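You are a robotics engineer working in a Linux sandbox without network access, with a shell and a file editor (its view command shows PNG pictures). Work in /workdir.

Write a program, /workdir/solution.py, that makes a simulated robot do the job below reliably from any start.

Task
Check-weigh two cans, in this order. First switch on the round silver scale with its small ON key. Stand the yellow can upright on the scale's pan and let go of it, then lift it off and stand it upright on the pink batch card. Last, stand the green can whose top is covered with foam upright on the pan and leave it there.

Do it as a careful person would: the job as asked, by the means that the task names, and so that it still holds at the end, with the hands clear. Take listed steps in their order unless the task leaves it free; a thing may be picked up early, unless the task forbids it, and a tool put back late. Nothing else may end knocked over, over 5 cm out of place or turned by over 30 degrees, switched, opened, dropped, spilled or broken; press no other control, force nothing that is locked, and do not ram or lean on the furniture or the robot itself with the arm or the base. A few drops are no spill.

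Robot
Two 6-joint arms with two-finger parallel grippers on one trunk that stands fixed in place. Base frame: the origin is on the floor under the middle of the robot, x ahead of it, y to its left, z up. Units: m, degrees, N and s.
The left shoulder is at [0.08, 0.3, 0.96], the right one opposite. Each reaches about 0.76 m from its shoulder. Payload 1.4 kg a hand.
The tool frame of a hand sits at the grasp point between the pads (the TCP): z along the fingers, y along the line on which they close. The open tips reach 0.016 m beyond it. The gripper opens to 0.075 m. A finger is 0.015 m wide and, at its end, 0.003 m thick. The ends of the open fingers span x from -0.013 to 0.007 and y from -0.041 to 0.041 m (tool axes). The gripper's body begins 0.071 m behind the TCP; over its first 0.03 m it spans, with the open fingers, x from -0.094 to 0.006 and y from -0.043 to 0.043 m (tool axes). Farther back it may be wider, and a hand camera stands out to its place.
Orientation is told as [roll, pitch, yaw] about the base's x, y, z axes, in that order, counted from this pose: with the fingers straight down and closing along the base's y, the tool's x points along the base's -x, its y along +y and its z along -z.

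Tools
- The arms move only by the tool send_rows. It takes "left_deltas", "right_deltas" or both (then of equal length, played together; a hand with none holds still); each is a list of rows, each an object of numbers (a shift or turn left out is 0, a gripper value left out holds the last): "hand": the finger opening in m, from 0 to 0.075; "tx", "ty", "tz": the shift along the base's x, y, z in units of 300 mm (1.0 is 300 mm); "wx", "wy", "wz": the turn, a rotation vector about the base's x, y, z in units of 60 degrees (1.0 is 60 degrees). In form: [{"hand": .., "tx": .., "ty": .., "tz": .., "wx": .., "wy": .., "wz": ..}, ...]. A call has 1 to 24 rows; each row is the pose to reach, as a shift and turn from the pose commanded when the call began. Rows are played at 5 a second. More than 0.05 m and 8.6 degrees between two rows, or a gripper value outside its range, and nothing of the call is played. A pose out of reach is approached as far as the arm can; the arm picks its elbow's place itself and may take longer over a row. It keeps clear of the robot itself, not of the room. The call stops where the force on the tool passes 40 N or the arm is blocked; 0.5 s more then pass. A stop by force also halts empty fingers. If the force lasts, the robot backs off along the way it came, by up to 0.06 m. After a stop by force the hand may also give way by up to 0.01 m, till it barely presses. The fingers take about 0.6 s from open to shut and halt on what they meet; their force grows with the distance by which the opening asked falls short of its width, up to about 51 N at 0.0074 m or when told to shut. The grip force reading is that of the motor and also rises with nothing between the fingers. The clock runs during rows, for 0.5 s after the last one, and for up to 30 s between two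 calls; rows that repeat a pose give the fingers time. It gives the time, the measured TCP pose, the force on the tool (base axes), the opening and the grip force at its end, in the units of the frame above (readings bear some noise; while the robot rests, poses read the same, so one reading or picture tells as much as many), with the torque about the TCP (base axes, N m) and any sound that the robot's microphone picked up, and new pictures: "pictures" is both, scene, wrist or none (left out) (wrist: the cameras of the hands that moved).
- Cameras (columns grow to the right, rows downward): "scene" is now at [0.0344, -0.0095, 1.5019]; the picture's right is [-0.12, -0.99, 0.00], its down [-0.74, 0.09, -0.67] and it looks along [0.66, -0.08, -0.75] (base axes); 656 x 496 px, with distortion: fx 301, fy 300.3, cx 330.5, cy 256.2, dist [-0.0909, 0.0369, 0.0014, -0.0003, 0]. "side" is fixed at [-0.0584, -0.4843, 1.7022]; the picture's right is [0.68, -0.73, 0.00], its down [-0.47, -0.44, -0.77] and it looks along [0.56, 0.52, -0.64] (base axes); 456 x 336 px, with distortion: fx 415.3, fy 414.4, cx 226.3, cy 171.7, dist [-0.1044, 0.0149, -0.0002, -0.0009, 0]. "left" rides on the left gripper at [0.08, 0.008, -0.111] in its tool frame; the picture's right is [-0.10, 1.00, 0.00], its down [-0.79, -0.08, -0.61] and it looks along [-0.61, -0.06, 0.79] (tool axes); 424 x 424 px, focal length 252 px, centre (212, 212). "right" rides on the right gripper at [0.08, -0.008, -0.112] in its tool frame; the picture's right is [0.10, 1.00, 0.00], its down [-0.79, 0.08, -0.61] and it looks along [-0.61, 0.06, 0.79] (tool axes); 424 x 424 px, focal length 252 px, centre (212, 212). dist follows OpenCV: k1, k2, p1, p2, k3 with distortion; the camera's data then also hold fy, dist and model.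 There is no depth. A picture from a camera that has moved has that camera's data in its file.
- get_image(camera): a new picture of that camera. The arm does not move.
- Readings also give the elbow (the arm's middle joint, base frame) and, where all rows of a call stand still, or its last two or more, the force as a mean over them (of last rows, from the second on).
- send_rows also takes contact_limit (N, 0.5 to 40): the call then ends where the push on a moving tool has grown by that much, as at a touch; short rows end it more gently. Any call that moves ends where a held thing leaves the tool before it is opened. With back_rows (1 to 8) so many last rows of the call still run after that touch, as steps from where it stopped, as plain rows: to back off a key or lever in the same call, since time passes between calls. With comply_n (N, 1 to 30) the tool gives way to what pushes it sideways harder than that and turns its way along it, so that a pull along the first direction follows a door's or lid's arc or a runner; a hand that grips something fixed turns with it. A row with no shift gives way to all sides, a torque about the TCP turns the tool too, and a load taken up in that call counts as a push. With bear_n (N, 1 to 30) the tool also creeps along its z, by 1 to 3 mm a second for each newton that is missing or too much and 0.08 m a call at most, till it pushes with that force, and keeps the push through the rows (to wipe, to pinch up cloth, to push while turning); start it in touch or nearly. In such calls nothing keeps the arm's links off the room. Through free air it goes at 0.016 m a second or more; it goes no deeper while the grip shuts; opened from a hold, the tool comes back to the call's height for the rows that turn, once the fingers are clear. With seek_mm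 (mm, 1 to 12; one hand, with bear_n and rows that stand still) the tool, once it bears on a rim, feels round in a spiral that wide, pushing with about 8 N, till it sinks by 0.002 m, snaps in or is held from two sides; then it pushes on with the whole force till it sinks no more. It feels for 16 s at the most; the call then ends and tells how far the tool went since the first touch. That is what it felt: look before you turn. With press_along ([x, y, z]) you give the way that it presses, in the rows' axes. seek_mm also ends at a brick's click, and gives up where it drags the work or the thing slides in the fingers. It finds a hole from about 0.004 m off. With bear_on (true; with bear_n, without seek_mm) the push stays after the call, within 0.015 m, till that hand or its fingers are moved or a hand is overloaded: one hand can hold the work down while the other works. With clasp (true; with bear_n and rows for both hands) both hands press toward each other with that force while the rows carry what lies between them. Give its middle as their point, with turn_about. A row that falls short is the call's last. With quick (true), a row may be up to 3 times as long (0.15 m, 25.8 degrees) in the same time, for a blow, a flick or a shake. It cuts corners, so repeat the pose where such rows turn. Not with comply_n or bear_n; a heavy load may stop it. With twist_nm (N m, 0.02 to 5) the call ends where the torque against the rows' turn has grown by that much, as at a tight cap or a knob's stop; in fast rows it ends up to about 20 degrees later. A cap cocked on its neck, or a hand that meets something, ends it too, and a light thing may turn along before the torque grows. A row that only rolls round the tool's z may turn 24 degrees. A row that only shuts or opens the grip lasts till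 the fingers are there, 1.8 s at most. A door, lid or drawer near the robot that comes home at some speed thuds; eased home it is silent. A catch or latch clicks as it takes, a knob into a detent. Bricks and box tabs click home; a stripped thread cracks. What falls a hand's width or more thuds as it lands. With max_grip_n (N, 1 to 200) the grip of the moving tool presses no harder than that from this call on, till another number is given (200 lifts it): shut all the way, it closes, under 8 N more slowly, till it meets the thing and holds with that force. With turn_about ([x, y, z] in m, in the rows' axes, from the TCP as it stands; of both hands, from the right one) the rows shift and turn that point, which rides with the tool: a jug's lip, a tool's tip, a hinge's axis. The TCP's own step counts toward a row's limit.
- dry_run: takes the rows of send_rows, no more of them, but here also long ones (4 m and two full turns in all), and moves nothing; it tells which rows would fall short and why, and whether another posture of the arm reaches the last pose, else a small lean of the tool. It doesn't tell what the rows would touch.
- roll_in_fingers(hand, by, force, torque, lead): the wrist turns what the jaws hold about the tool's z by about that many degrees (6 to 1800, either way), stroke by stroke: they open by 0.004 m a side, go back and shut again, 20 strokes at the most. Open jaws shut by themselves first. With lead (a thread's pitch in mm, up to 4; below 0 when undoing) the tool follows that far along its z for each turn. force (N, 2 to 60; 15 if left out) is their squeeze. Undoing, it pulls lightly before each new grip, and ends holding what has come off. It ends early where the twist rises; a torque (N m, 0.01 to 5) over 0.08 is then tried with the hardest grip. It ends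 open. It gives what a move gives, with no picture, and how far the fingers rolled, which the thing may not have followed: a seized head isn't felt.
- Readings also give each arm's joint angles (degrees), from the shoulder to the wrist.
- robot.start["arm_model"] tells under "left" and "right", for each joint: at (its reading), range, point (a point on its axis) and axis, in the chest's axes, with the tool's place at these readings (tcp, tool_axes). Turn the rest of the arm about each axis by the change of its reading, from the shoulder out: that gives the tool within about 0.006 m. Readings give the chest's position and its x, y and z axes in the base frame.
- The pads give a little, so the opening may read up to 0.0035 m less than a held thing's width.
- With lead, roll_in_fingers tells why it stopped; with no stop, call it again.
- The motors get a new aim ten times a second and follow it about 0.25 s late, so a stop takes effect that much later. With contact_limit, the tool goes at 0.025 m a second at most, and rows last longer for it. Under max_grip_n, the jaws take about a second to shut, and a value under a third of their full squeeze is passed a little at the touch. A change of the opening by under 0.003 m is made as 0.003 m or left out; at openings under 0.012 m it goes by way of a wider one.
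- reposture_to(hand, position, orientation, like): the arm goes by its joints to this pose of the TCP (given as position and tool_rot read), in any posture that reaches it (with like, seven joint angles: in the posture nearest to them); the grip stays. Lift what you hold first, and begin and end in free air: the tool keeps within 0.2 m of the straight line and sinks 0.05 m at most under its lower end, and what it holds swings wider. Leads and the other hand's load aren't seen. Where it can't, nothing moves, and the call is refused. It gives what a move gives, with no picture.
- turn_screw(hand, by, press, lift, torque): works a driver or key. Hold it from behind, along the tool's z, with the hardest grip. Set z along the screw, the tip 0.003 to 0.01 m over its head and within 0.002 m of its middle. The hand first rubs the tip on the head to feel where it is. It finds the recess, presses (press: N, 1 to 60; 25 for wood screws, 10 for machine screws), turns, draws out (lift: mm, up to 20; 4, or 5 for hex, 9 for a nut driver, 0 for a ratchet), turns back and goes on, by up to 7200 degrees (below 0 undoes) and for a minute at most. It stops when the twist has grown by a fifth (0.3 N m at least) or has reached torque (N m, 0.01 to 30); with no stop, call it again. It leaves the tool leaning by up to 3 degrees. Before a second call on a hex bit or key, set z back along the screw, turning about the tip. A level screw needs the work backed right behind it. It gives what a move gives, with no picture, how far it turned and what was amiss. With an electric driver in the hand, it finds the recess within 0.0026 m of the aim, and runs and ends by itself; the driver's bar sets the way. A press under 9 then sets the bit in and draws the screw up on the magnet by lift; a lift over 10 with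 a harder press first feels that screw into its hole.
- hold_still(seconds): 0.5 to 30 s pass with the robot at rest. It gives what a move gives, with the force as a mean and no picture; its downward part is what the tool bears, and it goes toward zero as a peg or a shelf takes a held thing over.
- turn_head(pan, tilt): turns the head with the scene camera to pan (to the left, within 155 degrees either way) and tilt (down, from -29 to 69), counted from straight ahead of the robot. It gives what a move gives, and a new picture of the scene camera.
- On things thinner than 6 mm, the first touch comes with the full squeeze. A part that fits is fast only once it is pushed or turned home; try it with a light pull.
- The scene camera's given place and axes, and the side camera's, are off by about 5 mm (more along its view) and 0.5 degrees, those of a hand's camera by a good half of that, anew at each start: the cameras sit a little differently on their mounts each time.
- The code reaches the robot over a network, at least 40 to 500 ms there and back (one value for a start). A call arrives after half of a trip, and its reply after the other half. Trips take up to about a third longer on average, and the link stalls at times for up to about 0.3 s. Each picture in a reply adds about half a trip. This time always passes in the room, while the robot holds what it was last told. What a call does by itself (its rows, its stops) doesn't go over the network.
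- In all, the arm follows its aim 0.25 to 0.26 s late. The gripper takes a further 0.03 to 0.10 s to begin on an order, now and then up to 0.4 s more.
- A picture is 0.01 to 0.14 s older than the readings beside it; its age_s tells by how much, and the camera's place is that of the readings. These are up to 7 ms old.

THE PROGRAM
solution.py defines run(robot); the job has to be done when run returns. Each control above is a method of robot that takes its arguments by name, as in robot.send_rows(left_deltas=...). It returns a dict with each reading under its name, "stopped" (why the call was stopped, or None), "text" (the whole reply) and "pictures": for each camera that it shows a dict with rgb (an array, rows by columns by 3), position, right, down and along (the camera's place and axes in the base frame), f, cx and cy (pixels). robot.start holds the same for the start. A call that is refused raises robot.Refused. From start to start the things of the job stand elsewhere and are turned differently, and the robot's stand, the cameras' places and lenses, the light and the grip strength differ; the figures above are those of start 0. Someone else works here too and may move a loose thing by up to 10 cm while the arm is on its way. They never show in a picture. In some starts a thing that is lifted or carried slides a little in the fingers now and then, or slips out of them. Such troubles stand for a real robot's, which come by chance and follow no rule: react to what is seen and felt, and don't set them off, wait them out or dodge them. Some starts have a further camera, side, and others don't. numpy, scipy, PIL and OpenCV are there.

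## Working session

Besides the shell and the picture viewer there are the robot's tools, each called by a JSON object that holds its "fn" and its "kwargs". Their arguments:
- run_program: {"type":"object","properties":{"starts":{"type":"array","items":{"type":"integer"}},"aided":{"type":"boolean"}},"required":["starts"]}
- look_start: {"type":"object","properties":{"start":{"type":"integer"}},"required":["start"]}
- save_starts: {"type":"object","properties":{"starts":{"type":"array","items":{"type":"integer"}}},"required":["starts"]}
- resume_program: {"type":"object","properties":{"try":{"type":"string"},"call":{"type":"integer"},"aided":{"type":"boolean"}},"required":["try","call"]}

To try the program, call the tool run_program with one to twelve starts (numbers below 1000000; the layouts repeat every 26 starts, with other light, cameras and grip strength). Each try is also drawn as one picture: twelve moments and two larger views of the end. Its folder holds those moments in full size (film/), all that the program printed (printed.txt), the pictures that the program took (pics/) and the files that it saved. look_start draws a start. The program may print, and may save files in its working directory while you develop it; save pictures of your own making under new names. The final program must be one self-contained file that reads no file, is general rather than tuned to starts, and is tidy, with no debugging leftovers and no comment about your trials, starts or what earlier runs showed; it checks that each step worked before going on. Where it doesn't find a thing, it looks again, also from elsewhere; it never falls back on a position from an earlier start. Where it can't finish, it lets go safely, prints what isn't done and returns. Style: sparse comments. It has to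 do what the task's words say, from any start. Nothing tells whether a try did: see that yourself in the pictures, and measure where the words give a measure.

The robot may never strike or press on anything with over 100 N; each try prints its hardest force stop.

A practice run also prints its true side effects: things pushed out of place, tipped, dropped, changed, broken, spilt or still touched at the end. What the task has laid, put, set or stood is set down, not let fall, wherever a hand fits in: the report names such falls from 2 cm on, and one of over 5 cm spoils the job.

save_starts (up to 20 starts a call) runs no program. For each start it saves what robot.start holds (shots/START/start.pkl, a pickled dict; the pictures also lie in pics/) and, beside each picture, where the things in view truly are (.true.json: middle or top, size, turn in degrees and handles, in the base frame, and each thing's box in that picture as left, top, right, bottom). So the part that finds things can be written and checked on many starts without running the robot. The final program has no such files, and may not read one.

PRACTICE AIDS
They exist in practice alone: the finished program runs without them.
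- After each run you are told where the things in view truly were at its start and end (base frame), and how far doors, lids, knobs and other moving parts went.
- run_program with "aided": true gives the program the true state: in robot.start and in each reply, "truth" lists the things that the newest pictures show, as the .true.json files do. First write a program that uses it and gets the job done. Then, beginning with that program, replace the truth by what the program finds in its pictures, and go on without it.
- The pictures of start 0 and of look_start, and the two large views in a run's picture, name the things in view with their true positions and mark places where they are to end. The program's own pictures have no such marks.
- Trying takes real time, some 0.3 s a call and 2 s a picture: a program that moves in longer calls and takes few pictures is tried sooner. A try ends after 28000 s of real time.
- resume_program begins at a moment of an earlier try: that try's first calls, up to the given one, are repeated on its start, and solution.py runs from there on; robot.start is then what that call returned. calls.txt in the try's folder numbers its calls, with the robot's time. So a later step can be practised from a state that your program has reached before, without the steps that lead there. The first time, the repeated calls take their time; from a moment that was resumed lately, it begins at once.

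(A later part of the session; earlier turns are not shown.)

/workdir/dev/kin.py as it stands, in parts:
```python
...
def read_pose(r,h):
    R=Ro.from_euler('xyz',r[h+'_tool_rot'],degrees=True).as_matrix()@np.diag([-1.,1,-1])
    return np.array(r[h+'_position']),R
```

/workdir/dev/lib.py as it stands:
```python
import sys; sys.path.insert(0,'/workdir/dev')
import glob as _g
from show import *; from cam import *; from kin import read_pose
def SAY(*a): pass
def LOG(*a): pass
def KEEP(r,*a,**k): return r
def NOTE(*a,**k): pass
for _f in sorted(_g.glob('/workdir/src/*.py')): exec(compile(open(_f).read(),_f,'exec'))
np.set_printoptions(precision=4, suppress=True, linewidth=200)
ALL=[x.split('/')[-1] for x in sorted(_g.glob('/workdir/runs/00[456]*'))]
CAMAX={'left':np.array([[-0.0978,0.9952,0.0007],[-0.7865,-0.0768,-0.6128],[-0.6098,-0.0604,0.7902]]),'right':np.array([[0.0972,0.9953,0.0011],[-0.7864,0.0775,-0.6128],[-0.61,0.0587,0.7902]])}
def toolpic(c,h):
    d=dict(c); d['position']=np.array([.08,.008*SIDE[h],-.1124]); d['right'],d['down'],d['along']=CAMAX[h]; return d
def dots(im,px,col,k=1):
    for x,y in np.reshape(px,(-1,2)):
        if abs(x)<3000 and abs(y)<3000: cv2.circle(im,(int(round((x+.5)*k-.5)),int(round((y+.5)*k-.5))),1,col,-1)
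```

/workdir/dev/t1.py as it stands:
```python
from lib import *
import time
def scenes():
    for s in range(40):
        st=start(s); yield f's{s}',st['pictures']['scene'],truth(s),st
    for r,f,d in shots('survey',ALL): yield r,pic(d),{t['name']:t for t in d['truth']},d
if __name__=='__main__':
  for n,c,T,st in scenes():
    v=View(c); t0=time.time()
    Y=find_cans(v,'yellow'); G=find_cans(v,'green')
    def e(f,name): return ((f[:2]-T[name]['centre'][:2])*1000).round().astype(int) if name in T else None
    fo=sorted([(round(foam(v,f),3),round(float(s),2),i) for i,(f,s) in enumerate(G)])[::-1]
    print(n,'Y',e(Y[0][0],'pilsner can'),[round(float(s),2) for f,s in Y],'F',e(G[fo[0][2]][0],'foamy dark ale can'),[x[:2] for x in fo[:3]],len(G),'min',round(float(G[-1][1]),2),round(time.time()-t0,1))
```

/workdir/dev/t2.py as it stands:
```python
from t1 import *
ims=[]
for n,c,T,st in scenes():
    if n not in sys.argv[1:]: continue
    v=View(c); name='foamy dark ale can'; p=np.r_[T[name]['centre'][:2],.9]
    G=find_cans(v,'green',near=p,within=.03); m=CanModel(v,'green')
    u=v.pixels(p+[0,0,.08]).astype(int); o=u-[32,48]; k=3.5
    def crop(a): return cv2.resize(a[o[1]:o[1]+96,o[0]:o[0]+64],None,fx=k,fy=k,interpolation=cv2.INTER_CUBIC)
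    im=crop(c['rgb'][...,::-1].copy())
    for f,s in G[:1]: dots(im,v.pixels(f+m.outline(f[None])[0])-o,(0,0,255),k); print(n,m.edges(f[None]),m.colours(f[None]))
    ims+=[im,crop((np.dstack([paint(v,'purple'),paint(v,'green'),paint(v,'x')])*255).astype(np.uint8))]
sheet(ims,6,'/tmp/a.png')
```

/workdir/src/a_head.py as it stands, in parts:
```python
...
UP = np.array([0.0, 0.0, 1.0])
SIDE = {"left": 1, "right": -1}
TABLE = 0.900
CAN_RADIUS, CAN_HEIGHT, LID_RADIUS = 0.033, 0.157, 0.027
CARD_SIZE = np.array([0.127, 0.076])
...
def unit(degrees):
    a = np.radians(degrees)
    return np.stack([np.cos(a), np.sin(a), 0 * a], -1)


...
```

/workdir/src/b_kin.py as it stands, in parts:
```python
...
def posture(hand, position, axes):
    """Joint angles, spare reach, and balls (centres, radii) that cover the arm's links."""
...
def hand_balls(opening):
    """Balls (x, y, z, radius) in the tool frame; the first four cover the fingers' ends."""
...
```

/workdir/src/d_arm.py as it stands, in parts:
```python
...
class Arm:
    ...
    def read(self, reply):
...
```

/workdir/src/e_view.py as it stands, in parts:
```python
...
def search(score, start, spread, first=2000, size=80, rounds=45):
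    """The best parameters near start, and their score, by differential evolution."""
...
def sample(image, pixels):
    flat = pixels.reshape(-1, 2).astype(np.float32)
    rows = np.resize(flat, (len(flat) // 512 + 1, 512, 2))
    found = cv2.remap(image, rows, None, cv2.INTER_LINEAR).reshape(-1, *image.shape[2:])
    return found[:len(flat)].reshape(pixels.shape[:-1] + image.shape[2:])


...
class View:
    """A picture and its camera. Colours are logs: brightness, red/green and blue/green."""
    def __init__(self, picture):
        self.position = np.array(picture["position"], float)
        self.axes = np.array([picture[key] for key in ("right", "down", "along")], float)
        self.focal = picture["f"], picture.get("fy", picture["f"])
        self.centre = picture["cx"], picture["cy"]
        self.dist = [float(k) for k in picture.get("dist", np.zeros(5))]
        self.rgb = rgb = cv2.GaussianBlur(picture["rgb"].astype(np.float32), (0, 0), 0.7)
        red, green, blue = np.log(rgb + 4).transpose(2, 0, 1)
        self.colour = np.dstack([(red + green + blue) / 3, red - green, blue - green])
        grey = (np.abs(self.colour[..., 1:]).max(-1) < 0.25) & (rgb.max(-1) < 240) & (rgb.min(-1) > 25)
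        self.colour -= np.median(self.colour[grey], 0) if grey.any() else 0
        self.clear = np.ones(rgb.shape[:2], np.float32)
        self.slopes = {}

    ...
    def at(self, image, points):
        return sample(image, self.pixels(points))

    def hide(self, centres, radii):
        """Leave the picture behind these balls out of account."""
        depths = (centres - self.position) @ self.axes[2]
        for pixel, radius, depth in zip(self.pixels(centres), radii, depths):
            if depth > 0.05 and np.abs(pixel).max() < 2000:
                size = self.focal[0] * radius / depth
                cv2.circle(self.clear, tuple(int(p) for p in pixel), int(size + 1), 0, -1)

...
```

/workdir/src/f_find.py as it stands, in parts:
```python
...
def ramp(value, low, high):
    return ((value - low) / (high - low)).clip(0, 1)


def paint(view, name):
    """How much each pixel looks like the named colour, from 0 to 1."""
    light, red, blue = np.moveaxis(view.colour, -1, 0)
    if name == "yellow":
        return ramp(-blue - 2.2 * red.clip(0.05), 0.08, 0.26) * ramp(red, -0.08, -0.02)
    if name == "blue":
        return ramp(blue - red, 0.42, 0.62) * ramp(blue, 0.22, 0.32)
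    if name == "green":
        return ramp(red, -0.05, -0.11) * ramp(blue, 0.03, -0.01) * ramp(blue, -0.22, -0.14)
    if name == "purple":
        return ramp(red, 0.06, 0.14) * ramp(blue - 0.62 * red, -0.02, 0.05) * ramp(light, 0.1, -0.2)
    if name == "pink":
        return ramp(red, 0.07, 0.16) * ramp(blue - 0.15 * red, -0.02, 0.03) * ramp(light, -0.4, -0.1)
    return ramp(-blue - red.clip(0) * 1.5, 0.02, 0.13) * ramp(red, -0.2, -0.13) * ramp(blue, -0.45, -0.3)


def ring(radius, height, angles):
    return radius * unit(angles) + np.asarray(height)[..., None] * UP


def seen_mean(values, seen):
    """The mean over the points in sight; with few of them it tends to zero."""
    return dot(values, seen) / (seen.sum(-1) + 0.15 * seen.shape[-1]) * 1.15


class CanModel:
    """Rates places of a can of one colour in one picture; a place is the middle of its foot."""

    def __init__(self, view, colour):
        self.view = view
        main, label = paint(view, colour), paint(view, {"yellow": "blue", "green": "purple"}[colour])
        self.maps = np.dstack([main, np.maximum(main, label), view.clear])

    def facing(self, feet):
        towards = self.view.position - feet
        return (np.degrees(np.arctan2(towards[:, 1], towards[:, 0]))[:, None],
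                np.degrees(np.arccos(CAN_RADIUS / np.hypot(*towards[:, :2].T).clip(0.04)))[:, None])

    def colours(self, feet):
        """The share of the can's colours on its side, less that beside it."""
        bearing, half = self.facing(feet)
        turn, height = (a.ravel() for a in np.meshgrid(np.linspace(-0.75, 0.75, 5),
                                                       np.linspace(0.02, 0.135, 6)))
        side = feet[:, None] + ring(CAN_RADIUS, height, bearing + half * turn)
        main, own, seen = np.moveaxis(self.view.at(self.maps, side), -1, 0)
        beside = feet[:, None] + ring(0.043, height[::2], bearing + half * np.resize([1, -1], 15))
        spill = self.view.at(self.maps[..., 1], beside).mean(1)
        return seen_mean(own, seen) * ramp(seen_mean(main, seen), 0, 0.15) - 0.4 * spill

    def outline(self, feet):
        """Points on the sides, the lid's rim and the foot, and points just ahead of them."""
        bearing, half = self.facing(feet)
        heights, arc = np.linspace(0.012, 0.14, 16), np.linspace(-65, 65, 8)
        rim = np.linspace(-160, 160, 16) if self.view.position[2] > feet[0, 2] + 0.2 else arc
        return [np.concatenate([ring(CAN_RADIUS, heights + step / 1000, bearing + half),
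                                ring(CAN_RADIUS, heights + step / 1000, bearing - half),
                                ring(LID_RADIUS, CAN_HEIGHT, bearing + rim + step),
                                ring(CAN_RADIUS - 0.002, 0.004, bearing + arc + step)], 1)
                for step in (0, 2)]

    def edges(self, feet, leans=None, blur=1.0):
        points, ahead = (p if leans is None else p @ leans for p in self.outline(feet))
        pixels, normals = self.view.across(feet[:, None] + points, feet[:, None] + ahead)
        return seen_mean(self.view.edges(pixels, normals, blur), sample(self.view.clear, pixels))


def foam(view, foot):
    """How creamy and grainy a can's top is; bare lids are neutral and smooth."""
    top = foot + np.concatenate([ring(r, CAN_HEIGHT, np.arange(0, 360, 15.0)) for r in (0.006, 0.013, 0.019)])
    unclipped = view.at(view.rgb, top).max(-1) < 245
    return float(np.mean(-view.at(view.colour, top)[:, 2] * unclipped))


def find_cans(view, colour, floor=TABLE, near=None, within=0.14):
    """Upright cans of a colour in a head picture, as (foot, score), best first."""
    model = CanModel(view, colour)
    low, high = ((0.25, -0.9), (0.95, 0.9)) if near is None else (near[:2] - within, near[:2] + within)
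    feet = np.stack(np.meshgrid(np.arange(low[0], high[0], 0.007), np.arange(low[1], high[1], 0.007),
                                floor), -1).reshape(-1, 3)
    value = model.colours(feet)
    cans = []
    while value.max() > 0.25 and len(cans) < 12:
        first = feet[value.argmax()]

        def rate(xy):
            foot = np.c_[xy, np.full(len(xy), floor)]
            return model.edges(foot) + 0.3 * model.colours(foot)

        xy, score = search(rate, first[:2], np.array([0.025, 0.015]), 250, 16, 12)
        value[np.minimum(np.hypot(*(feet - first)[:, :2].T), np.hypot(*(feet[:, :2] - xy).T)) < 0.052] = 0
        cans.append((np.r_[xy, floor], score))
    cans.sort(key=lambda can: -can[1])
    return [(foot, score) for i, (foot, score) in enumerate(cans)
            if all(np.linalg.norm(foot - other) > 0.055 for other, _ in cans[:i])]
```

View /tmp/a.png

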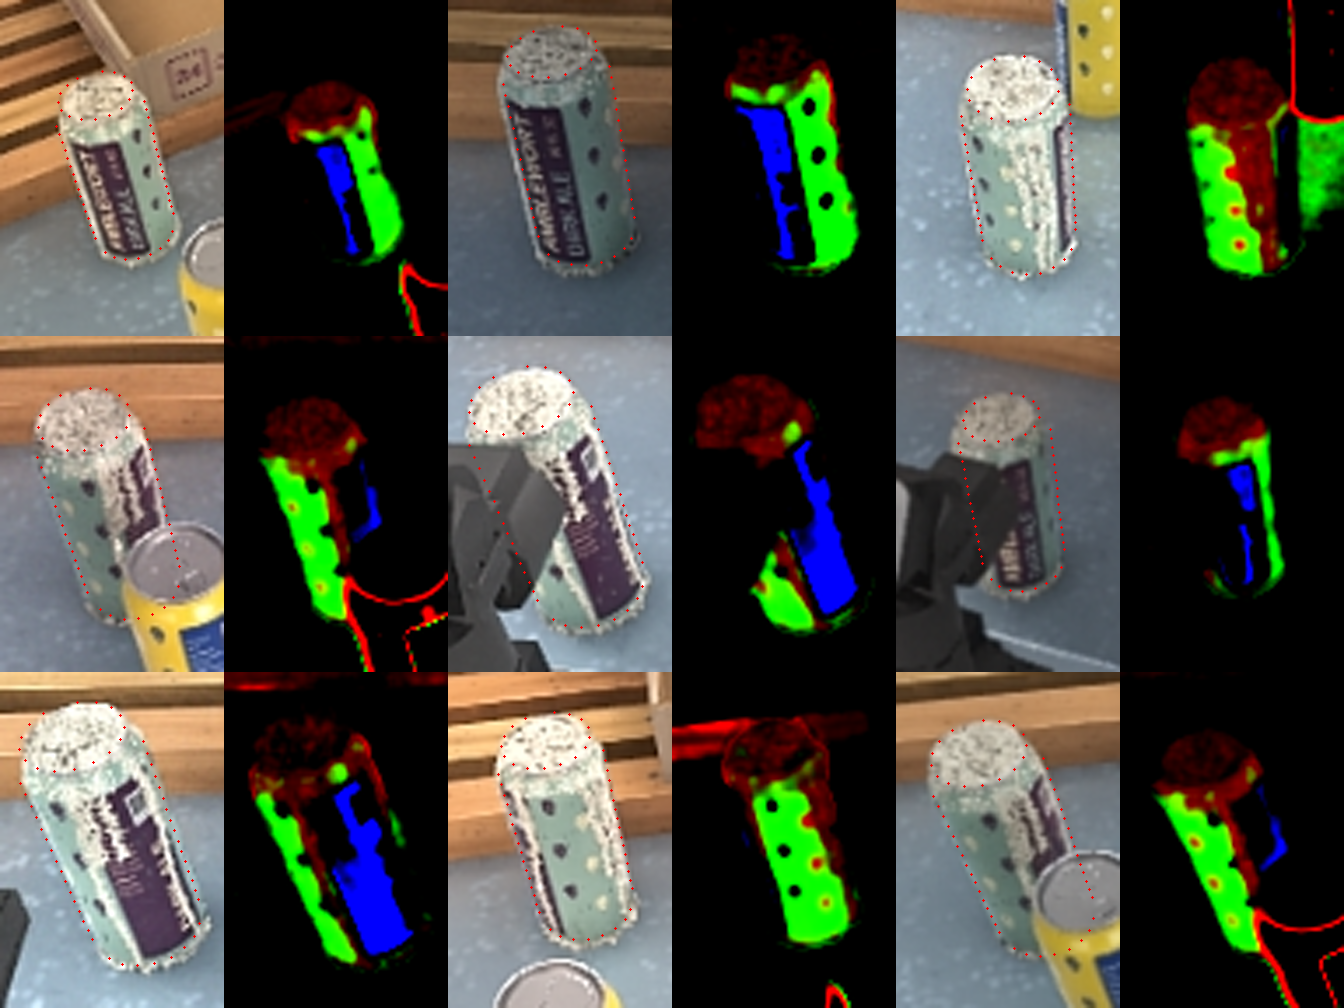

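```bash
cd /workdir && python3 - <<'E'
s=open('src/f_find.py').read()
a=s.index('def paint'); b=s.index('def ring')
s=s[:a]+'''def paint(view, name):
    """How much each pixel looks like the named colour, from 0 to 1."""
    light, red, blue = np.moveaxis(view.colour, -1, 0)
    return {
        "yellow": lambda: ramp(-blue - 2.2 * red.clip(0.05), 0.08, 0.26) * ramp(red, -0.08, -0.02),
        "blue": lambda: ramp(blue - red, 0.42, 0.62) * ramp(blue, 0.22, 0.32),
        "green": lambda: ramp(red, -0.05, -0.11) * ramp(blue, 0.03, -0.01) * ramp(blue, -0.2, -0.12),
        "purple": lambda: ramp(red, 0.03, 0.1) * ramp(blue - 0.6 * red, -0.07, 0) * ramp(light, 0.4, 0),
        "cream": lambda: ramp(blue, -0.015, -0.045) * ramp(blue, -0.2, -0.14) * ramp(red, 0.09, 0.05),
        "pink": lambda: ramp(red, 0.07, 0.16) * ramp(blue - 0.15 * red, -0.02, 0.03) * ramp(light, -0.4, -0.1),
        "pale green": lambda: ramp(-blue - 1.5 * red.clip(0), 0.02, 0.12) * ramp(red, -0.2, -0.13)
        * ramp(blue, -0.45, -0.3),
    }[name]()


'''+s[b:]
s=s.replace('''        main, label = paint(view, colour), paint(view, {"yellow": "blue", "green": "purple"}[colour])
        self.maps = np.dstack([main, np.maximum(main, label), view.clear])
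''','''        main = paint(view, colour)
        trim = [paint(view, name) for name in {"yellow": ["blue"], "green": ["purple", "cream"]}[colour]]
        self.maps = np.dstack([main, np.max([main, *trim], 0), view.clear])
''')
a=s.index('def foam'); b=s.index('def find_cans')
s=s[:a]+'''def foam(view, foot):
    """How creamy and grainy a can's top is, from 0 to 1; bare lids are neutral and smooth."""
    top = foot + ring(np.array([0.006, 0.013, 0.019])[:, None, None], CAN_HEIGHT, np.arange(0, 360, 15.0))
    top = top.reshape(-1, 3)
    seen = view.at(view.clear, top) * (view.at(view.rgb, top).max(-1) < 243)
    _, red, blue = view.at(view.colour, top).T
    cream = seen_mean(view.at(paint(view, "cream"), top) * ramp(red, -0.05, -0.02), seen)
    light = view.colour[..., 0]
    grain = np.median(np.abs(view.at(light - cv2.GaussianBlur(light, (0, 0), 1.5), top)))
    return round(float(cream),2), round(float(grain),3)


'''+s[b:]
open('src/f_find.py','w').write(s)
E
cd dev; cat > t3.py <<'E'
from t1 import *
def hide_arms(v,st):
    for h in SIDE:
        p,R=read_pose(st,h); _,_,L,r=posture(h,p,R); b=hand_balls(st[h+'_gripper_width'])
        v.hide(np.r_[p+b[:,:3]@R.T,L],np.r_[b[:,3],r]+.006)
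if __name__=='__main__':
  pos=[];neg=[]
  for n,c,T,st in scenes():
    v=View(c); hide_arms(v,st); Y=find_cans(v,'yellow')
    v.clear*=1-np.maximum(paint(v,'yellow'),paint(v,'blue')); v.hide(Y[0][0][None]+[0,0,.15],[.03])
    G=find_cans(v,'green'); hit=0
    for f,s in G:
        e=np.linalg.norm(f[:2]-T['foamy dark ale can']['centre'][:2]) if 'foamy dark ale can' in T else 1
        row=min([np.linalg.norm(f[:2]-T['scale pan']['top'][:2]-d) for d in [(-.16,-.046),(-.166,-.116),(-.154,-.187),(-.152,-.266)]])<.03
        (pos if e<.03 else neg).append((*foam(v,f),round(float(s),2),n,'row' if row else '')); hit+=e<.03
    if not hit: print('miss',n,end='; ')
  print(); print(sorted(pos)[:14]); print(sorted(pos,key=lambda x:x[2])[:8]); print(sorted(pos,key=lambda x:x[1])[:5]); print(sorted(neg)[::-1][:25]); print(sorted([x for x in neg if x[4]],key=lambda x:x[2])[:15])
E
python3 t3.py
```

```text
miss s2; miss s6; miss s18; miss s26; miss s28; miss s32; miss 005_start2; miss 006_start2; 
[(0.68, 0.034, 0.54, 's19', ''), (0.69, 0.027, 0.66, 's30', ''), (0.81, 0.021, 0.44, 's35', ''), (0.86, 0.024, 0.6, 's13', ''), (0.87, 0.034, 0.55, 's20', ''), (0.93, 0.03, 0.6, '006_start20', ''), (0.96, 0.028, 0.45, 's9', ''), (0.96, 0.028, 0.56, 's0', ''), (0.96, 0.029, 0.6, 's27', ''), (0.96, 0.03, 0.66, 's33', ''), (0.96, 0.033, 0.52, 's17', ''), (0.96, 0.035, 0.66, '005_start30', ''), (0.97, 0.024, 0.58, 's31', ''), (0.97, 0.029, 0.58, 's38', '')]
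[(1.0, 0.017, 0.44, 's25', ''), (0.81, 0.021, 0.44, 's35', ''), (0.96, 0.028, 0.45, 's9', ''), (1.0, 0.025, 0.5, 's11', ''), (1.0, 0.025, 0.5, 's36', ''), (0.99, 0.029, 0.52, 's8', ''), (0.96, 0.033, 0.52, 's17', ''), (1.0, 0.026, 0.53, 's10', '')]
[(1.0, 0.017, 0.44, 's25', ''), (1.0, 0.021, 0.62, 's14', ''), (1.0, 0.021, 0.56, 's34', ''), (0.81, 0.021, 0.44, 's35', ''), (1.0, 0.024, 0.63, 's1', '')]
[(0.39, 0.014, 0.49, '006_start2', ''), (0.33, 0.0, 0.34, '005_start16', ''), (0.27, 0.035, 0.38, '005_start2', ''), (0.24, 0.009, 0.48, 's2', ''), (0.23, 0.062, 0.52, '005_start2', ''), (0.23, 0.023, 0.4, '006_start19', ''), (0.22, 0.059, 0.61, 's19', 'row'), (0.2, 0.024, 0.41, '005_start19', ''), (0.18, 0.013, 0.49, '005_start2', ''), (0.17, 0.037, 0.37, '006_start2', ''), (0.16, 0.005, 0.45, 's19', 'row'), (0.15, 0.13, 0.25, 's33', ''), (0.14, 0.09, 0.32, 's38', ''), (0.14, 0.027, 0.39, 's16', ''), (0.11, 0.094, 0.4, 's31', ''), (0.11, 0.029, 0.36, '005_start10', ''), (0.1, 0.016, 0.35, 's32', ''), (0.1, 0.007, 0.49, 's19', 'row'), (0.09, 0.146, 0.35, 's28', ''), (0.09, 0.074, 0.5, '006_start2', ''), (0.09, 0.052, 0.66, '005_start19', 'row'), (0.08, 0.052, 0.56, 's12', 'row'), (0.07, 0.031, 0.63, '005_start2', 'row'), (0.07, 0.02, 0.64, '006_start2', 'row'), (0.07, 0.018, 0.47, '005_start2', '')]
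[(0.05, 0.035, 0.35, 's35', 'row'), (0.0, 0.07, 0.36, 's14', 'row'), (0.0, 0.02, 0.36, 's25', 'row'), (0.0, 0.056, 0.37, 's11', 'row'), (0.02, 0.035, 0.37, '005_start3', 'row'), (0.0, 0.056, 0.38, 's20', 'row'), (0.0, 0.027, 0.39, 's6', 'row'), (0.0, 0.0, 0.39, 's17', 'row'), (0.0, 0.017, 0.39, 's21', 'row'), (0.01, 0.023, 0.39, '006_start3', 'row'), (0.0, 0.073, 0.4, 's15', 'row'), (0.0, 0.02, 0.4, 's16', 'row'), (0.0, 0.012, 0.41, 's20', 'row'), (0.0, 0.062, 0.41, 's25', 'row'), (0.02, 0.008, 0.42, 's1', 'row')]
```

```bash
cd /workdir/dev && sed -i "s/G=find_cans(v,'green',near=p,within=.03)/G=find_cans(v,'green',near=p,within=.03) or [(p,0)]/; s/paint(v,'x')/paint(v,'cream')/" t2.py && python3 t2.py s2 s6 s18 s26 s28 006_start2
```

```text
s2 [0.1714] [0.1226]
s6 [0.3496] [0.3282]
s18 [0.3347] [0.5074]
s26 [0.3498] [0.6728]
s28 [0.1077] [0.1528]
006_start2 [0.3714] [0.7305]
```

View /tmp/a.png

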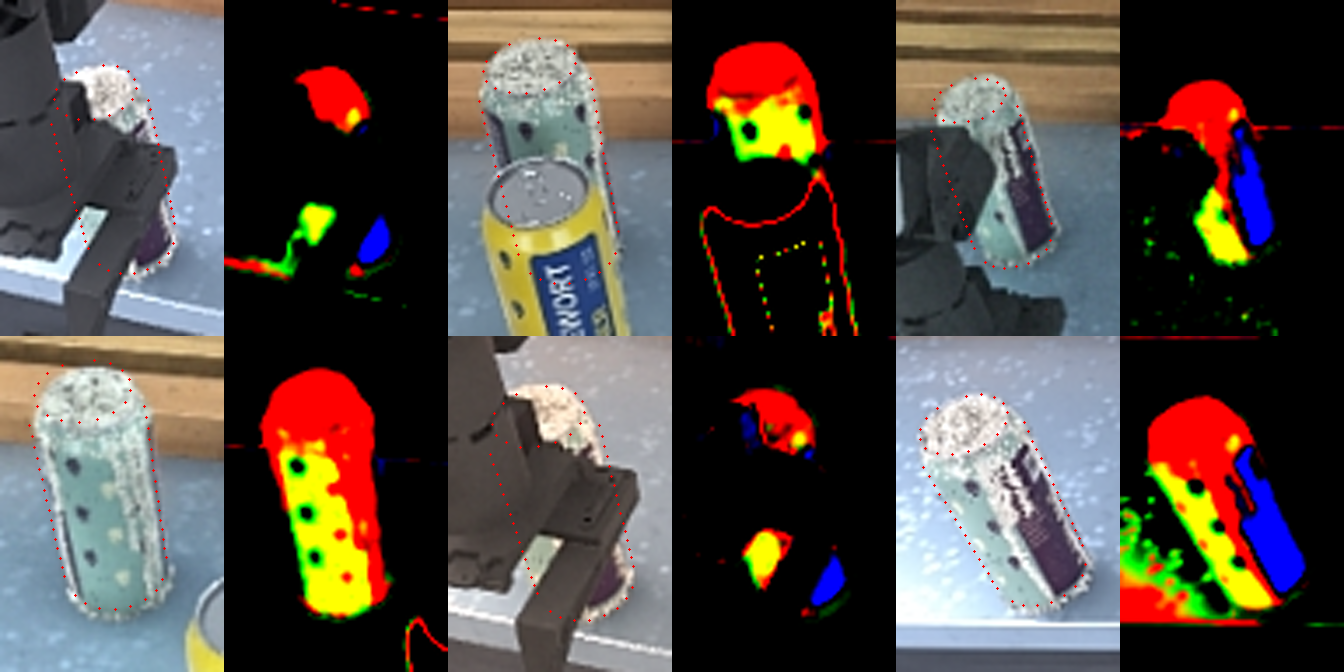

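```bash
cd /workdir && python3 - <<'E'
s=open('src/f_find.py').read()
a=s.index('def paint'); b=s.index('def ring')
s=s[:a]+'''def paint(view, name):
    """How much each pixel looks like the named colour, from 0 to 1."""
    light, red, blue = np.moveaxis(view.colour, -1, 0)
    if name == "yellow":
        return ramp(-blue - 2.2 * red.clip(0.05), 0.08, 0.26) * ramp(red, -0.08, -0.02)
    if name == "blue":
        return ramp(blue - red, 0.42, 0.62) * ramp(blue, 0.22, 0.32)
    if name == "purple":
        return ramp(red, 0.03, 0.1) * ramp(blue - 0.6 * red, -0.07, 0) * ramp(light, 0.4, 0)
    if name == "pink":
        return ramp(red, 0.07, 0.16) * ramp(blue - 0.15 * red, -0.02, 0.03) * ramp(light, -0.4, -0.1)
    if name == "pale green":
        return ramp(-blue - 1.5 * red.clip(0), 0.02, 0.12) * ramp(red, -0.2, -0.13) * ramp(blue, -0.45, -0.3)
    if name == "green":
        return ramp(red, -0.05, -0.11) * ramp(blue, 0.03, -0.01) * ramp(blue, -0.2, -0.12) * view.exposed
    return ramp(blue, -0.015, -0.045) * ramp(blue, -0.2, -0.14) * ramp(red, 0.09, 0.05) * view.exposed


'''+s[b:]
a=s.index('class CanModel')
s=s[:a]+'''class CanModel:
    """Rates places of a can in one picture; a place is the middle of the can's foot."""

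    PAINTS = {"yellow": ["yellow", "blue"], "green": ["green", "purple", "cream"]}

    def __init__(self, view, colour):
        self.view = view
        paints = [paint(view, name) for name in self.PAINTS[colour]]
        self.own = np.max(paints, 0)
        self.maps = np.dstack([paints[0], self.own, view.clear])

    def facing(self, feet):
        towards = self.view.position - feet
        return (np.degrees(np.arctan2(towards[:, 1], towards[:, 0]))[:, None],
                np.degrees(np.arccos(CAN_RADIUS / np.hypot(*towards[:, :2].T).clip(0.04)))[:, None])

    def colours(self, feet):
        """The share of the can's colours on its side, less that beside it."""
        bearing, half = self.facing(feet)
        turn, height = (a.ravel() for a in np.meshgrid(np.linspace(-0.75, 0.75, 5),
                                                       np.linspace(0.02, 0.135, 6)))
        side = feet[:, None] + ring(CAN_RADIUS, height, bearing + half * turn)
        main, own, seen = np.moveaxis(self.view.at(self.maps, side), -1, 0)
        beside = feet[:, None] + ring(0.043, height[::2], bearing + half * np.resize([1, -1], 15))
        spill = self.view.at(self.own, beside).mean(1)
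        return seen_mean(own, seen) * ramp(seen_mean(main, seen), 0, 0.1) - 0.4 * spill

    def outline(self, feet):
        """Points round the can's outline, and points just ahead of them."""
        bearing, half = self.facing(feet)
        heights, arc = np.linspace(0.012, 0.14, 16), np.linspace(-60, 60, 8)
        top = 180 - arc if self.view.position[2] > feet[0, 2] + 0.2 else arc
        return [np.concatenate([ring(CAN_RADIUS, heights + step / 1000, bearing + half),
                                ring(CAN_RADIUS, heights - step / 1000, bearing - half),
                                ring(LID_RADIUS + 0.001, CAN_HEIGHT,
                                     bearing + top + step * np.sign(top[0])),
                                ring(CAN_RADIUS - 0.002, 0.004, bearing + arc + step)], 1)
                for step in (0, 2)]

    def edges(self, feet, leans=None, blur=1.0):
        points, ahead = (p if leans is None else p @ leans for p in self.outline(feet))
        pixels, normals = self.view.across(feet[:, None] + points, feet[:, None] + ahead)
        outside, inside = (sample(self.own, pixels + way * 2.5 * blur * normals) for way in (-1, 1))
        clarity = 0.7 * self.view.edges(pixels, normals, blur) + 0.15 * inside - 0.3 * outside
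        return seen_mean(clarity, sample(self.view.clear, pixels))


def foam(view, feet):
    """How creamy the tops of cans at these places are, from 0 to 1; bare lids are neutral."""
    top = feet[:, None] + ring(np.resize([0.008, 0.018], 18), CAN_HEIGHT, np.arange(0, 360, 20.0))
    cream = paint(view, "cream") * ramp(view.colour[..., 1], -0.06, -0.03)
    return seen_mean(view.at(cream, top), view.at(view.clear * view.exposed, top))


def find_cans(view, colour, floor=TABLE, near=None, within=0.14, foamy=False, most=1):
    """Upright cans of a colour in a head picture, as (foot, score), best first."""
    model = CanModel(view, colour)
    low, high = ((0.25, -0.9), (0.95, 0.9)) if near is None else (near[:2] - within, near[:2] + within)
    feet = np.stack(np.meshgrid(np.arange(low[0], high[0], 0.007), np.arange(low[1], high[1], 0.007),
                                floor), -1).reshape(-1, 3)
    value = model.colours(feet) * (ramp(foam(view, feet), 0.3, 0.7) if foamy else 1)

    def rate(xy):
        foot = np.c_[xy, np.full(len(xy), floor)]
        return model.edges(foot) + 0.3 * model.colours(foot)

    cans = []
    while value.max() > 0.25 and len(cans) < most + 3:
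        first = feet[value.argmax(), :2]
        xy, score = search(rate, first, np.array([0.025, 0.015]), 400, 20, 14)
        value[np.minimum(np.hypot(*(feet[:, :2] - first).T), np.hypot(*(feet[:, :2] - xy).T)) < 0.052] = 0
        if not foamy or foam(view, np.r_[xy, floor][None])[0] > 0.5:
            cans.append((np.r_[xy, floor], score))
    cans.sort(key=lambda can: -can[1])
    return [(foot, score) for i, (foot, score) in enumerate(cans)
            if all(np.linalg.norm(foot - other) > 0.055 for other, _ in cans[:i])][:most]


def flat(points, parameters):
    """Points turned about the vertical and shifted, for rows of (x, y, yaw)."""
    ahead, across = unit(parameters[:, 2:]), unit(parameters[:, 2:] + 90)
    shift = np.c_[parameters[:, :2], 0 * parameters[:, 0]][:, None]
    return shift + points[:, :1] * ahead + points[:, 1:2] * across + points[:, 2:] * UP


def blobs(view, image, height, smooth, least, most=4):
    """The strongest patches of an image, as places on a level plane."""
    x, y = np.meshgrid(np.arange(0.25, 0.95, 0.003), np.arange(-0.9, 0.9, 0.003))
    level = view.at(image, np.dstack([x, y, 0 * x + height]))
    level = cv2.GaussianBlur(level, (0, 0), smooth / 0.003) - cv2.GaussianBlur(level, (0, 0), smooth / 0.001)
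    peaks = (level == ndimage.maximum_filter(level, 9)) & (level > least)
    return np.c_[x[peaks], y[peaks]][np.argsort(-level[peaks])[:most]]


def find_card(view):
    """The pink card in a head picture: (x, y, yaw), and the share of it that shows."""
    pink = paint(view, "pink")
    maps = np.dstack([pink, (pink - 0.3) * np.maximum(view.clear, pink)])
    x, y = np.meshgrid(np.linspace(-0.48, 0.48, 25), np.linspace(-0.467, 0.467, 15))
    sheet = np.c_[np.c_[x.ravel(), y.ravel()] * CARD_SIZE, np.full(x.size, TABLE + 0.002)]
    fits = [search(lambda p: view.at(maps[..., 1], flat(sheet, p)).mean(1), np.r_[xy, 0],
                   np.array([0.055, 0.055, 90]), 800, 30, 20)
            for xy in blobs(view, pink, TABLE, 0.015, 0.12, 3)]
    if not fits:
        return None, 0.0
    card, _ = max(fits, key=lambda fit: fit[1])
    return card, view.at(pink, flat(sheet, card[None])).mean()
'''
open('src/f_find.py','w').write(s)
s=open('src/e_view.py').read()
s=s.replace('''        self.clear = np.ones''','''        self.exposed = (rgb.max(-1) < 247).astype(np.float32)
        self.clear = np.ones''')
open('src/e_view.py','w').write(s)
E
cd dev; cat > t3.py <<'E'
from t1 import *
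def hide_arms(v,st):
    for h in SIDE:
        p,R=read_pose(st,h); _,_,L,r=posture(h,p,R); b=hand_balls(st[h+'_gripper_width'])
        v.hide(np.r_[p+b[:,:3]@R.T,L],np.r_[b[:,3],r]+.006)
def hide_can(v,f): v.hide(f+np.linspace(.02,.145,8)[:,None]*UP,np.full(8,.034))
if __name__=='__main__':
  for n,c,T,st in scenes():
    v=View(c); hide_arms(v,st); Y=find_cans(v,'yellow',most=2)
    def e(f,name): return ((f[:2]-T[name]['centre'][:2])*1000).round().astype(int) if name in T else None
    v.clear*=1-np.maximum(paint(v,'yellow'),paint(v,'blue')); v.hide(Y[0][0][None]+[0,0,.15],[.03])
    F=find_cans(v,'green',foamy=True,most=2)
    hide_can(v,Y[0][0])
    if F: hide_can(v,F[0][0])
    G=find_cans(v,'green',most=8); pan=np.array(T['scale pan']['top'][:2])
    rows=pan+np.array([(-.16,-.046),(-.166,-.116),(-.154,-.187),(-.152,-.266)])
    rs=[max([s for f,s in G if np.linalg.norm(f[:2]-r)<.03],default=0) for r in rows]
    other=[round(float(s),2) for f,s in G if not(abs(f[0]-pan[0]+.16)<.04 and f[1]<pan[1]-.02)]
    card,share=find_card(v)
    print(n,'Y',e(Y[0][0],'pilsner can'),[round(float(s),2) for f,s in Y],'F',F and e(F[0][0],'foamy dark ale can'),[round(float(s),2) for f,s in F],'row',np.round(rs,2),other[:2],'C',card is not None and (e(card,'batch card'),round((card[2]-T['batch card']['yaw']+90)%180-90)),round(float(share),2))
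E
python3 t3.py | sed 's/array//; s/  */ /g'
```

```text
Traceback (most recent call last):
  File "/workdir/dev/t3.py", line 12, in <module>
    F=find_cans(v,'green',foamy=True,most=2)
  File "/workdir/src/f_find.py", line 95, in find_cans
    value = model.colours(feet) * (ramp(foam(view, feet), 0.3, 0.7) if foamy else 1)
                                        ~~~~^^^^^^^^^^^^
  File "/workdir/src/f_find.py", line 84, in foam
    top = feet[:, None] + ring(np.resize([0.008, 0.018], 18), CAN_HEIGHT, np.arange(0, 360, 20.0))
                          ~~~~^^^^^^^^^^^^^^^^^^^^^^^^^^^^^^^^^^^^^^^^^^^^^^^^^^^^^^^^^^^^^^^^^^^^
  File "/workdir/src/f_find.py", line 27, in ring
    return radius * unit(angles) + np.asarray(height)[..., None] * UP
           ~~~~~~~^~~~~~~~~~~~~~
ValueError: operands could not be broadcast together with shapes (18,) (18,3) 
```

```bash
cd /workdir && sed -i 's/    return radius \* unit(angles) + np.asarray(height)/    return np.asarray(radius)[..., None] * unit(angles) + np.asarray(height)/' src/f_find.py && cd dev && python3 t3.py | sed 's/array//; s/  */ /g'
```

```text
s0 Y [7 5] [0.66, 0.19] F [6 9] [0.59] row [0.59 0.44 0.36 0.38] [0.49, 0.2] C (([7, 5]), -1) 0.99
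s1 Y [1 4] [0.56, 0.23] F [2 7] [0.65] row [0.62 0.42 0.38 0.3 ] [0.51, 0.24] C (([4, 7]), 1) 0.98
s2 Y [ 2 -3] [0.65] F [] [] row [0.6 0.5 0.46 0. ] [0.3, 0.26] C (([ 2, -3]), 2) 0.38
s3 Y [ 2 -4] [0.66] F [ 2 -4] [0.65] row [0.59 0. 0. 0. ] [0.53, 0.44] C (([ 2, -4]), 1) 0.98
s4 Y [ 3 -1] [0.58, 0.19] F [ 1 -2] [0.67] row [0.55 0.43 0.39 0.36] [0.5, 0.22] C (([ 1, -1]), 1) 1.0
s5 Y [16 -2] [0.75, 0.26] F [22 0] [0.64] row [0. 0. 0. 0.33] [0.35, 0.29] C (([17, -5]), -2) 0.31
s6 Y [5 7] [0.75, 0.26] F [2 8] [0.58] row [0.57 0.35 0. 0. ] [0.3] C (([6, 8]), -1) 0.99
s7 Y [9 6] [0.65, 0.21] F [7 5] [0.65] row [0.53 0.42 0.38 0.33] [] C (([6, 4]), -1) 1.0
s8 Y [ 7 -4] [0.65, 0.2] F [ 5 -3] [0.55] row [0.58 0.38 0.36 0.35] [0.26, 0.22] C (([ 3, -6]), -2) 0.76
s9 Y [5 2] [0.68, 0.21] F [0 4] [0.51] row [0.51 0.4 0. 0.23] [] C (([ 1, -1]), -2) 0.56
s10 Y [ 4 -4] [0.71, 0.37] F [ 2 -2] [0.5] row [0.58 0. 0. 0.32] [0.33, 0.16] C (([ 4, -6]), 0) 1.0
s11 Y [ 0 10] [0.68, 0.22] F [-3 8] [0.51] row [0.59 0.42 0.37 0.35] [0.21, 0.15] C (([-5, 13]), 1) 0.99
s12 Y [0 2] [0.66, 0.2] F [0 2] [0.6] row [0.53 0.46 0. 0.35] [0.5, 0.23] C (([-1, 1]), 0) 1.0
s13 Y [0 5] [0.73, 0.2] F [3 5] [0.6] row [0.58 0.46 0.42 0.35] [0.38, 0.19] C (([4, 6]), -2) 0.87
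s14 Y [19 4] [0.71, 0.21] F [18 1] [0.61] row [0.53 0. 0.4 0.33] [0.54, 0.22] C (([13, 3]), 0) 1.0
s15 Y [6 3] [0.69, 0.22] F [10 2] [0.69] row [0.63 0. 0.4 0.35] [0.25, 0.23] C (([ 5, -4]), -1) 0.64
s16 Y [3 0] [0.63, 0.34] F [ 1 -1] [0.63] row [0.53 0. 0. 0. ] [0.4, 0.28] C (([ 5, -6]), 4) 0.58
s17 Y [5 5] [0.67, 0.2] F [7 8] [0.52] row [0.59 0. 0.38 0. ] [0.3, 0.23] C (([13, 7]), 4) 1.0
s18 Y [ 5 13] [0.73, 0.31] F [ 2 17] [0.53] row [0. 0.32 0.4 0.32] [0.31] C (([7, 9]), 1) 0.82
s19 Y [ 5 -2] [0.75, 0.18] F [ 3 -3] [0.66] row [0.59 0. 0.41 0.37] [0.24, 0.23] C (([2, 3]), 0) 0.62
s20 Y [1 5] [0.66, 0.22] F [-4 11] [0.56] row [0.55 0.36 0.34 0.36] [0.35, 0.3] C (([0, 4]), 0) 1.0
s21 Y [-3 2] [0.77, 0.41] F [-5 4] [0.63] row [0.53 0.3 0.27 0.25] [0.45, 0.29] C (([-10, 3]), 0) 0.98
s22 Y [ 8 -1] [0.71, 0.4] F [11 -1] [0.63] row [0. 0. 0. 0.33] [0.36, 0.3] C (([18, -2]), 1) 0.81
s23 Y [ 5 -4] [0.68, 0.39] F [ 6 -3] [0.64] row [0.57 0.4 0. 0. ] [0.31, 0.28] C (([ 4, -8]), 0) 0.8
s24 Y [ 7 12] [0.71, 0.2] F [ 2 12] [0.57] row [0.59 0.47 0. 0.35] [0.41, 0.2] C (([6, 8]), -3) 0.57
s25 Y [11 3] [0.63, 0.39] F [10 9] [0.46] row [0. 0.37 0.32 0. ] [0.27, 0.18] C (([7, 0]), 1) 0.96
s26 Y [9 8] [0.67, 0.33] F [ 7 10] [0.57] row [0.61 0.44 0.4 0.35] [0.3, 0.24] C (([10, 8]), -3) 0.99
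s27 Y [ 7 -2] [0.6, 0.19] F [6 2] [0.61] row [0.55 0.43 0.38 0.36] [0.45, 0.25] C (([6, 1]), 1) 0.95
s28 Y [7 3] [0.64, 0.22] F [] [] row [0.55 0.49 0.46 0. ] [0.33, 0.29] C (([2, 4]), 0) 0.31
s29 Y [5 3] [0.66, 0.42] F [2 3] [0.67] row [0.57 0. 0. 0. ] [0.52, 0.37] C (([4, 1]), 0) 0.98
s30 Y [ 8 -3] [0.59, 0.19] F [14 -3] [0.65] row [0.57 0. 0.38 0. ] [0.51, 0.47] C (([ 9, -5]), 0) 0.99
s31 Y [-6 9] [0.63, 0.33] F [-4 3] [0.6] row [0.51 0.4 0. 0. ] [0.31, 0.29] C (([-2, 7]), 0) 0.34
s32 Y [-1 5] [0.73, 0.37] F [-6 5] [0.54] row [0.56 0.36 0. 0. ] [0.26] C (([-5, 4]), 0) 0.99
s33 Y [-1 -4] [0.65, 0.19] F [-3 1] [0.7] row [0.6 0.45 0. 0.36] [] C (([-2, 2]), 2) 1.0
s34 Y [4 8] [0.67, 0.18] F [ 4 11] [0.6] row [0.61 0. 0.36 0.32] [0.2, 0.18] C (([6, 6]), -2) 0.82
s35 Y [9 0] [0.69, 0.23] F [3 2] [0.46] row [0.53 0.4 0. 0. ] [0.25, 0.2] C (([ 4, -2]), -2) 0.56
s36 Y [0 3] [0.68, 0.48] F [-1 3] [0.46] row [0.66 0.47 0. 0.34] [0.34, 0.23] C (([ 1, -2]), 1) 0.99
s37 Y [-4 0] [0.7, 0.21] F [-8 -4] [0.57] row [0.57 0.45 0.4 0.34] [0.24, 0.2] C (([-10, 0]), 1) 0.98
s38 Y [7 0] [0.63, 0.19] F [-3 -4] [0.61] row [0.6 0.42 0.37 0. ] [0.48, 0.19] C (([0, 1]), 0) 1.0
s39 Y [9 8] [0.73, 0.2] F [11 9] [0.59] row [0.6 0. 0. 0.34] [0.22, 0.18] C (([13, 7]), -3) 0.89
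004_start5 Y [17 -2] [0.74, 0.2] F [23 0] [0.64] row [0. 0. 0.41 0. ] [0.34, 0.33] C (([18, -6]), -1) 0.3
005_start10 Y [ 3 -4] [0.71, 0.51] F [-1 -3] [0.5] row [0.61 0. 0.37 0.32] [0.33, 0.27] C (([ 3, -6]), -2) 1.0
005_start16 Y [1 0] [0.6, 0.17] F [-1 -1] [0.64] row [0.55 0. 0.46 0. ] [0.37] C (([ 4, -6]), 2) 0.62
005_start19 Y [ 8 -3] [0.75, 0.16] F [ 3 -3] [0.65] row [0.63 0. 0.39 0.39] [0.31, 0.19] C (([3, 3]), -1) 0.62
005_start2 Y [6 0] [0.66, 0.18] F [1 4] [0.63] row [0.62 0. 0.53 0. ] [0.25] C (([4, 0]), 2) 0.34
005_start20 Y [1 5] [0.68, 0.18] F [2 5] [0.61] row [0.56 0.45 0.45 0. ] [0.28, 0.24] C (([0, 4]), 0) 1.0
005_start22 Y [ 9 -2] [0.71, 0.19] F [ 9 -1] [0.68] row [0. 0. 0.41 0. ] [0.31, 0.28] C (([18, -3]), 1) 0.84
005_start3 Y [ 3 -2] [0.7, 0.2] F [ 2 -1] [0.68] row [0.58 0.37 0.3 0. ] [0.52, 0.4] C (([ 4, -2]), 1) 0.92
005_start30 Y [ 4 -3] [0.58, 0.16] F [15 -2] [0.66] row [0.58 0. 0. 0.31] [0.53, 0.28] C (([ 9, -6]), 0) 0.99
006_start10 Y [ 5 -3] [0.71, 0.17] F [ 0 -2] [0.49] row [0.61 0. 0.38 0.3 ] [0.32, 0.27] C (([ 4, -6]), 0) 1.0
006_start19 Y [ 5 -2] [0.74, 0.15] F [ 4 -3] [0.64] row [0.62 0.45 0.4 0.38] [0.3] C (([3, 3]), -1) 0.62
006_start2 Y [6 0] [0.68, 0.18] F [2 6] [0.63] row [0.62 0. 0.52 0. ] [0.3] C (([5, 2]), 2) 0.35
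006_start20 Y [1 5] [0.68, 0.3] F [2 5] [0.61] row [0.56 0.44 0.44 0. ] [0.26, 0.25] C (([0, 4]), 0) 1.0
006_start3 Y [ 3 -2] [0.69, 0.21] F [ 1 -1] [0.67] row [0.59 0.37 0.29 0. ] [0.49, 0.42] C (([ 4, -2]), 0) 0.92
```

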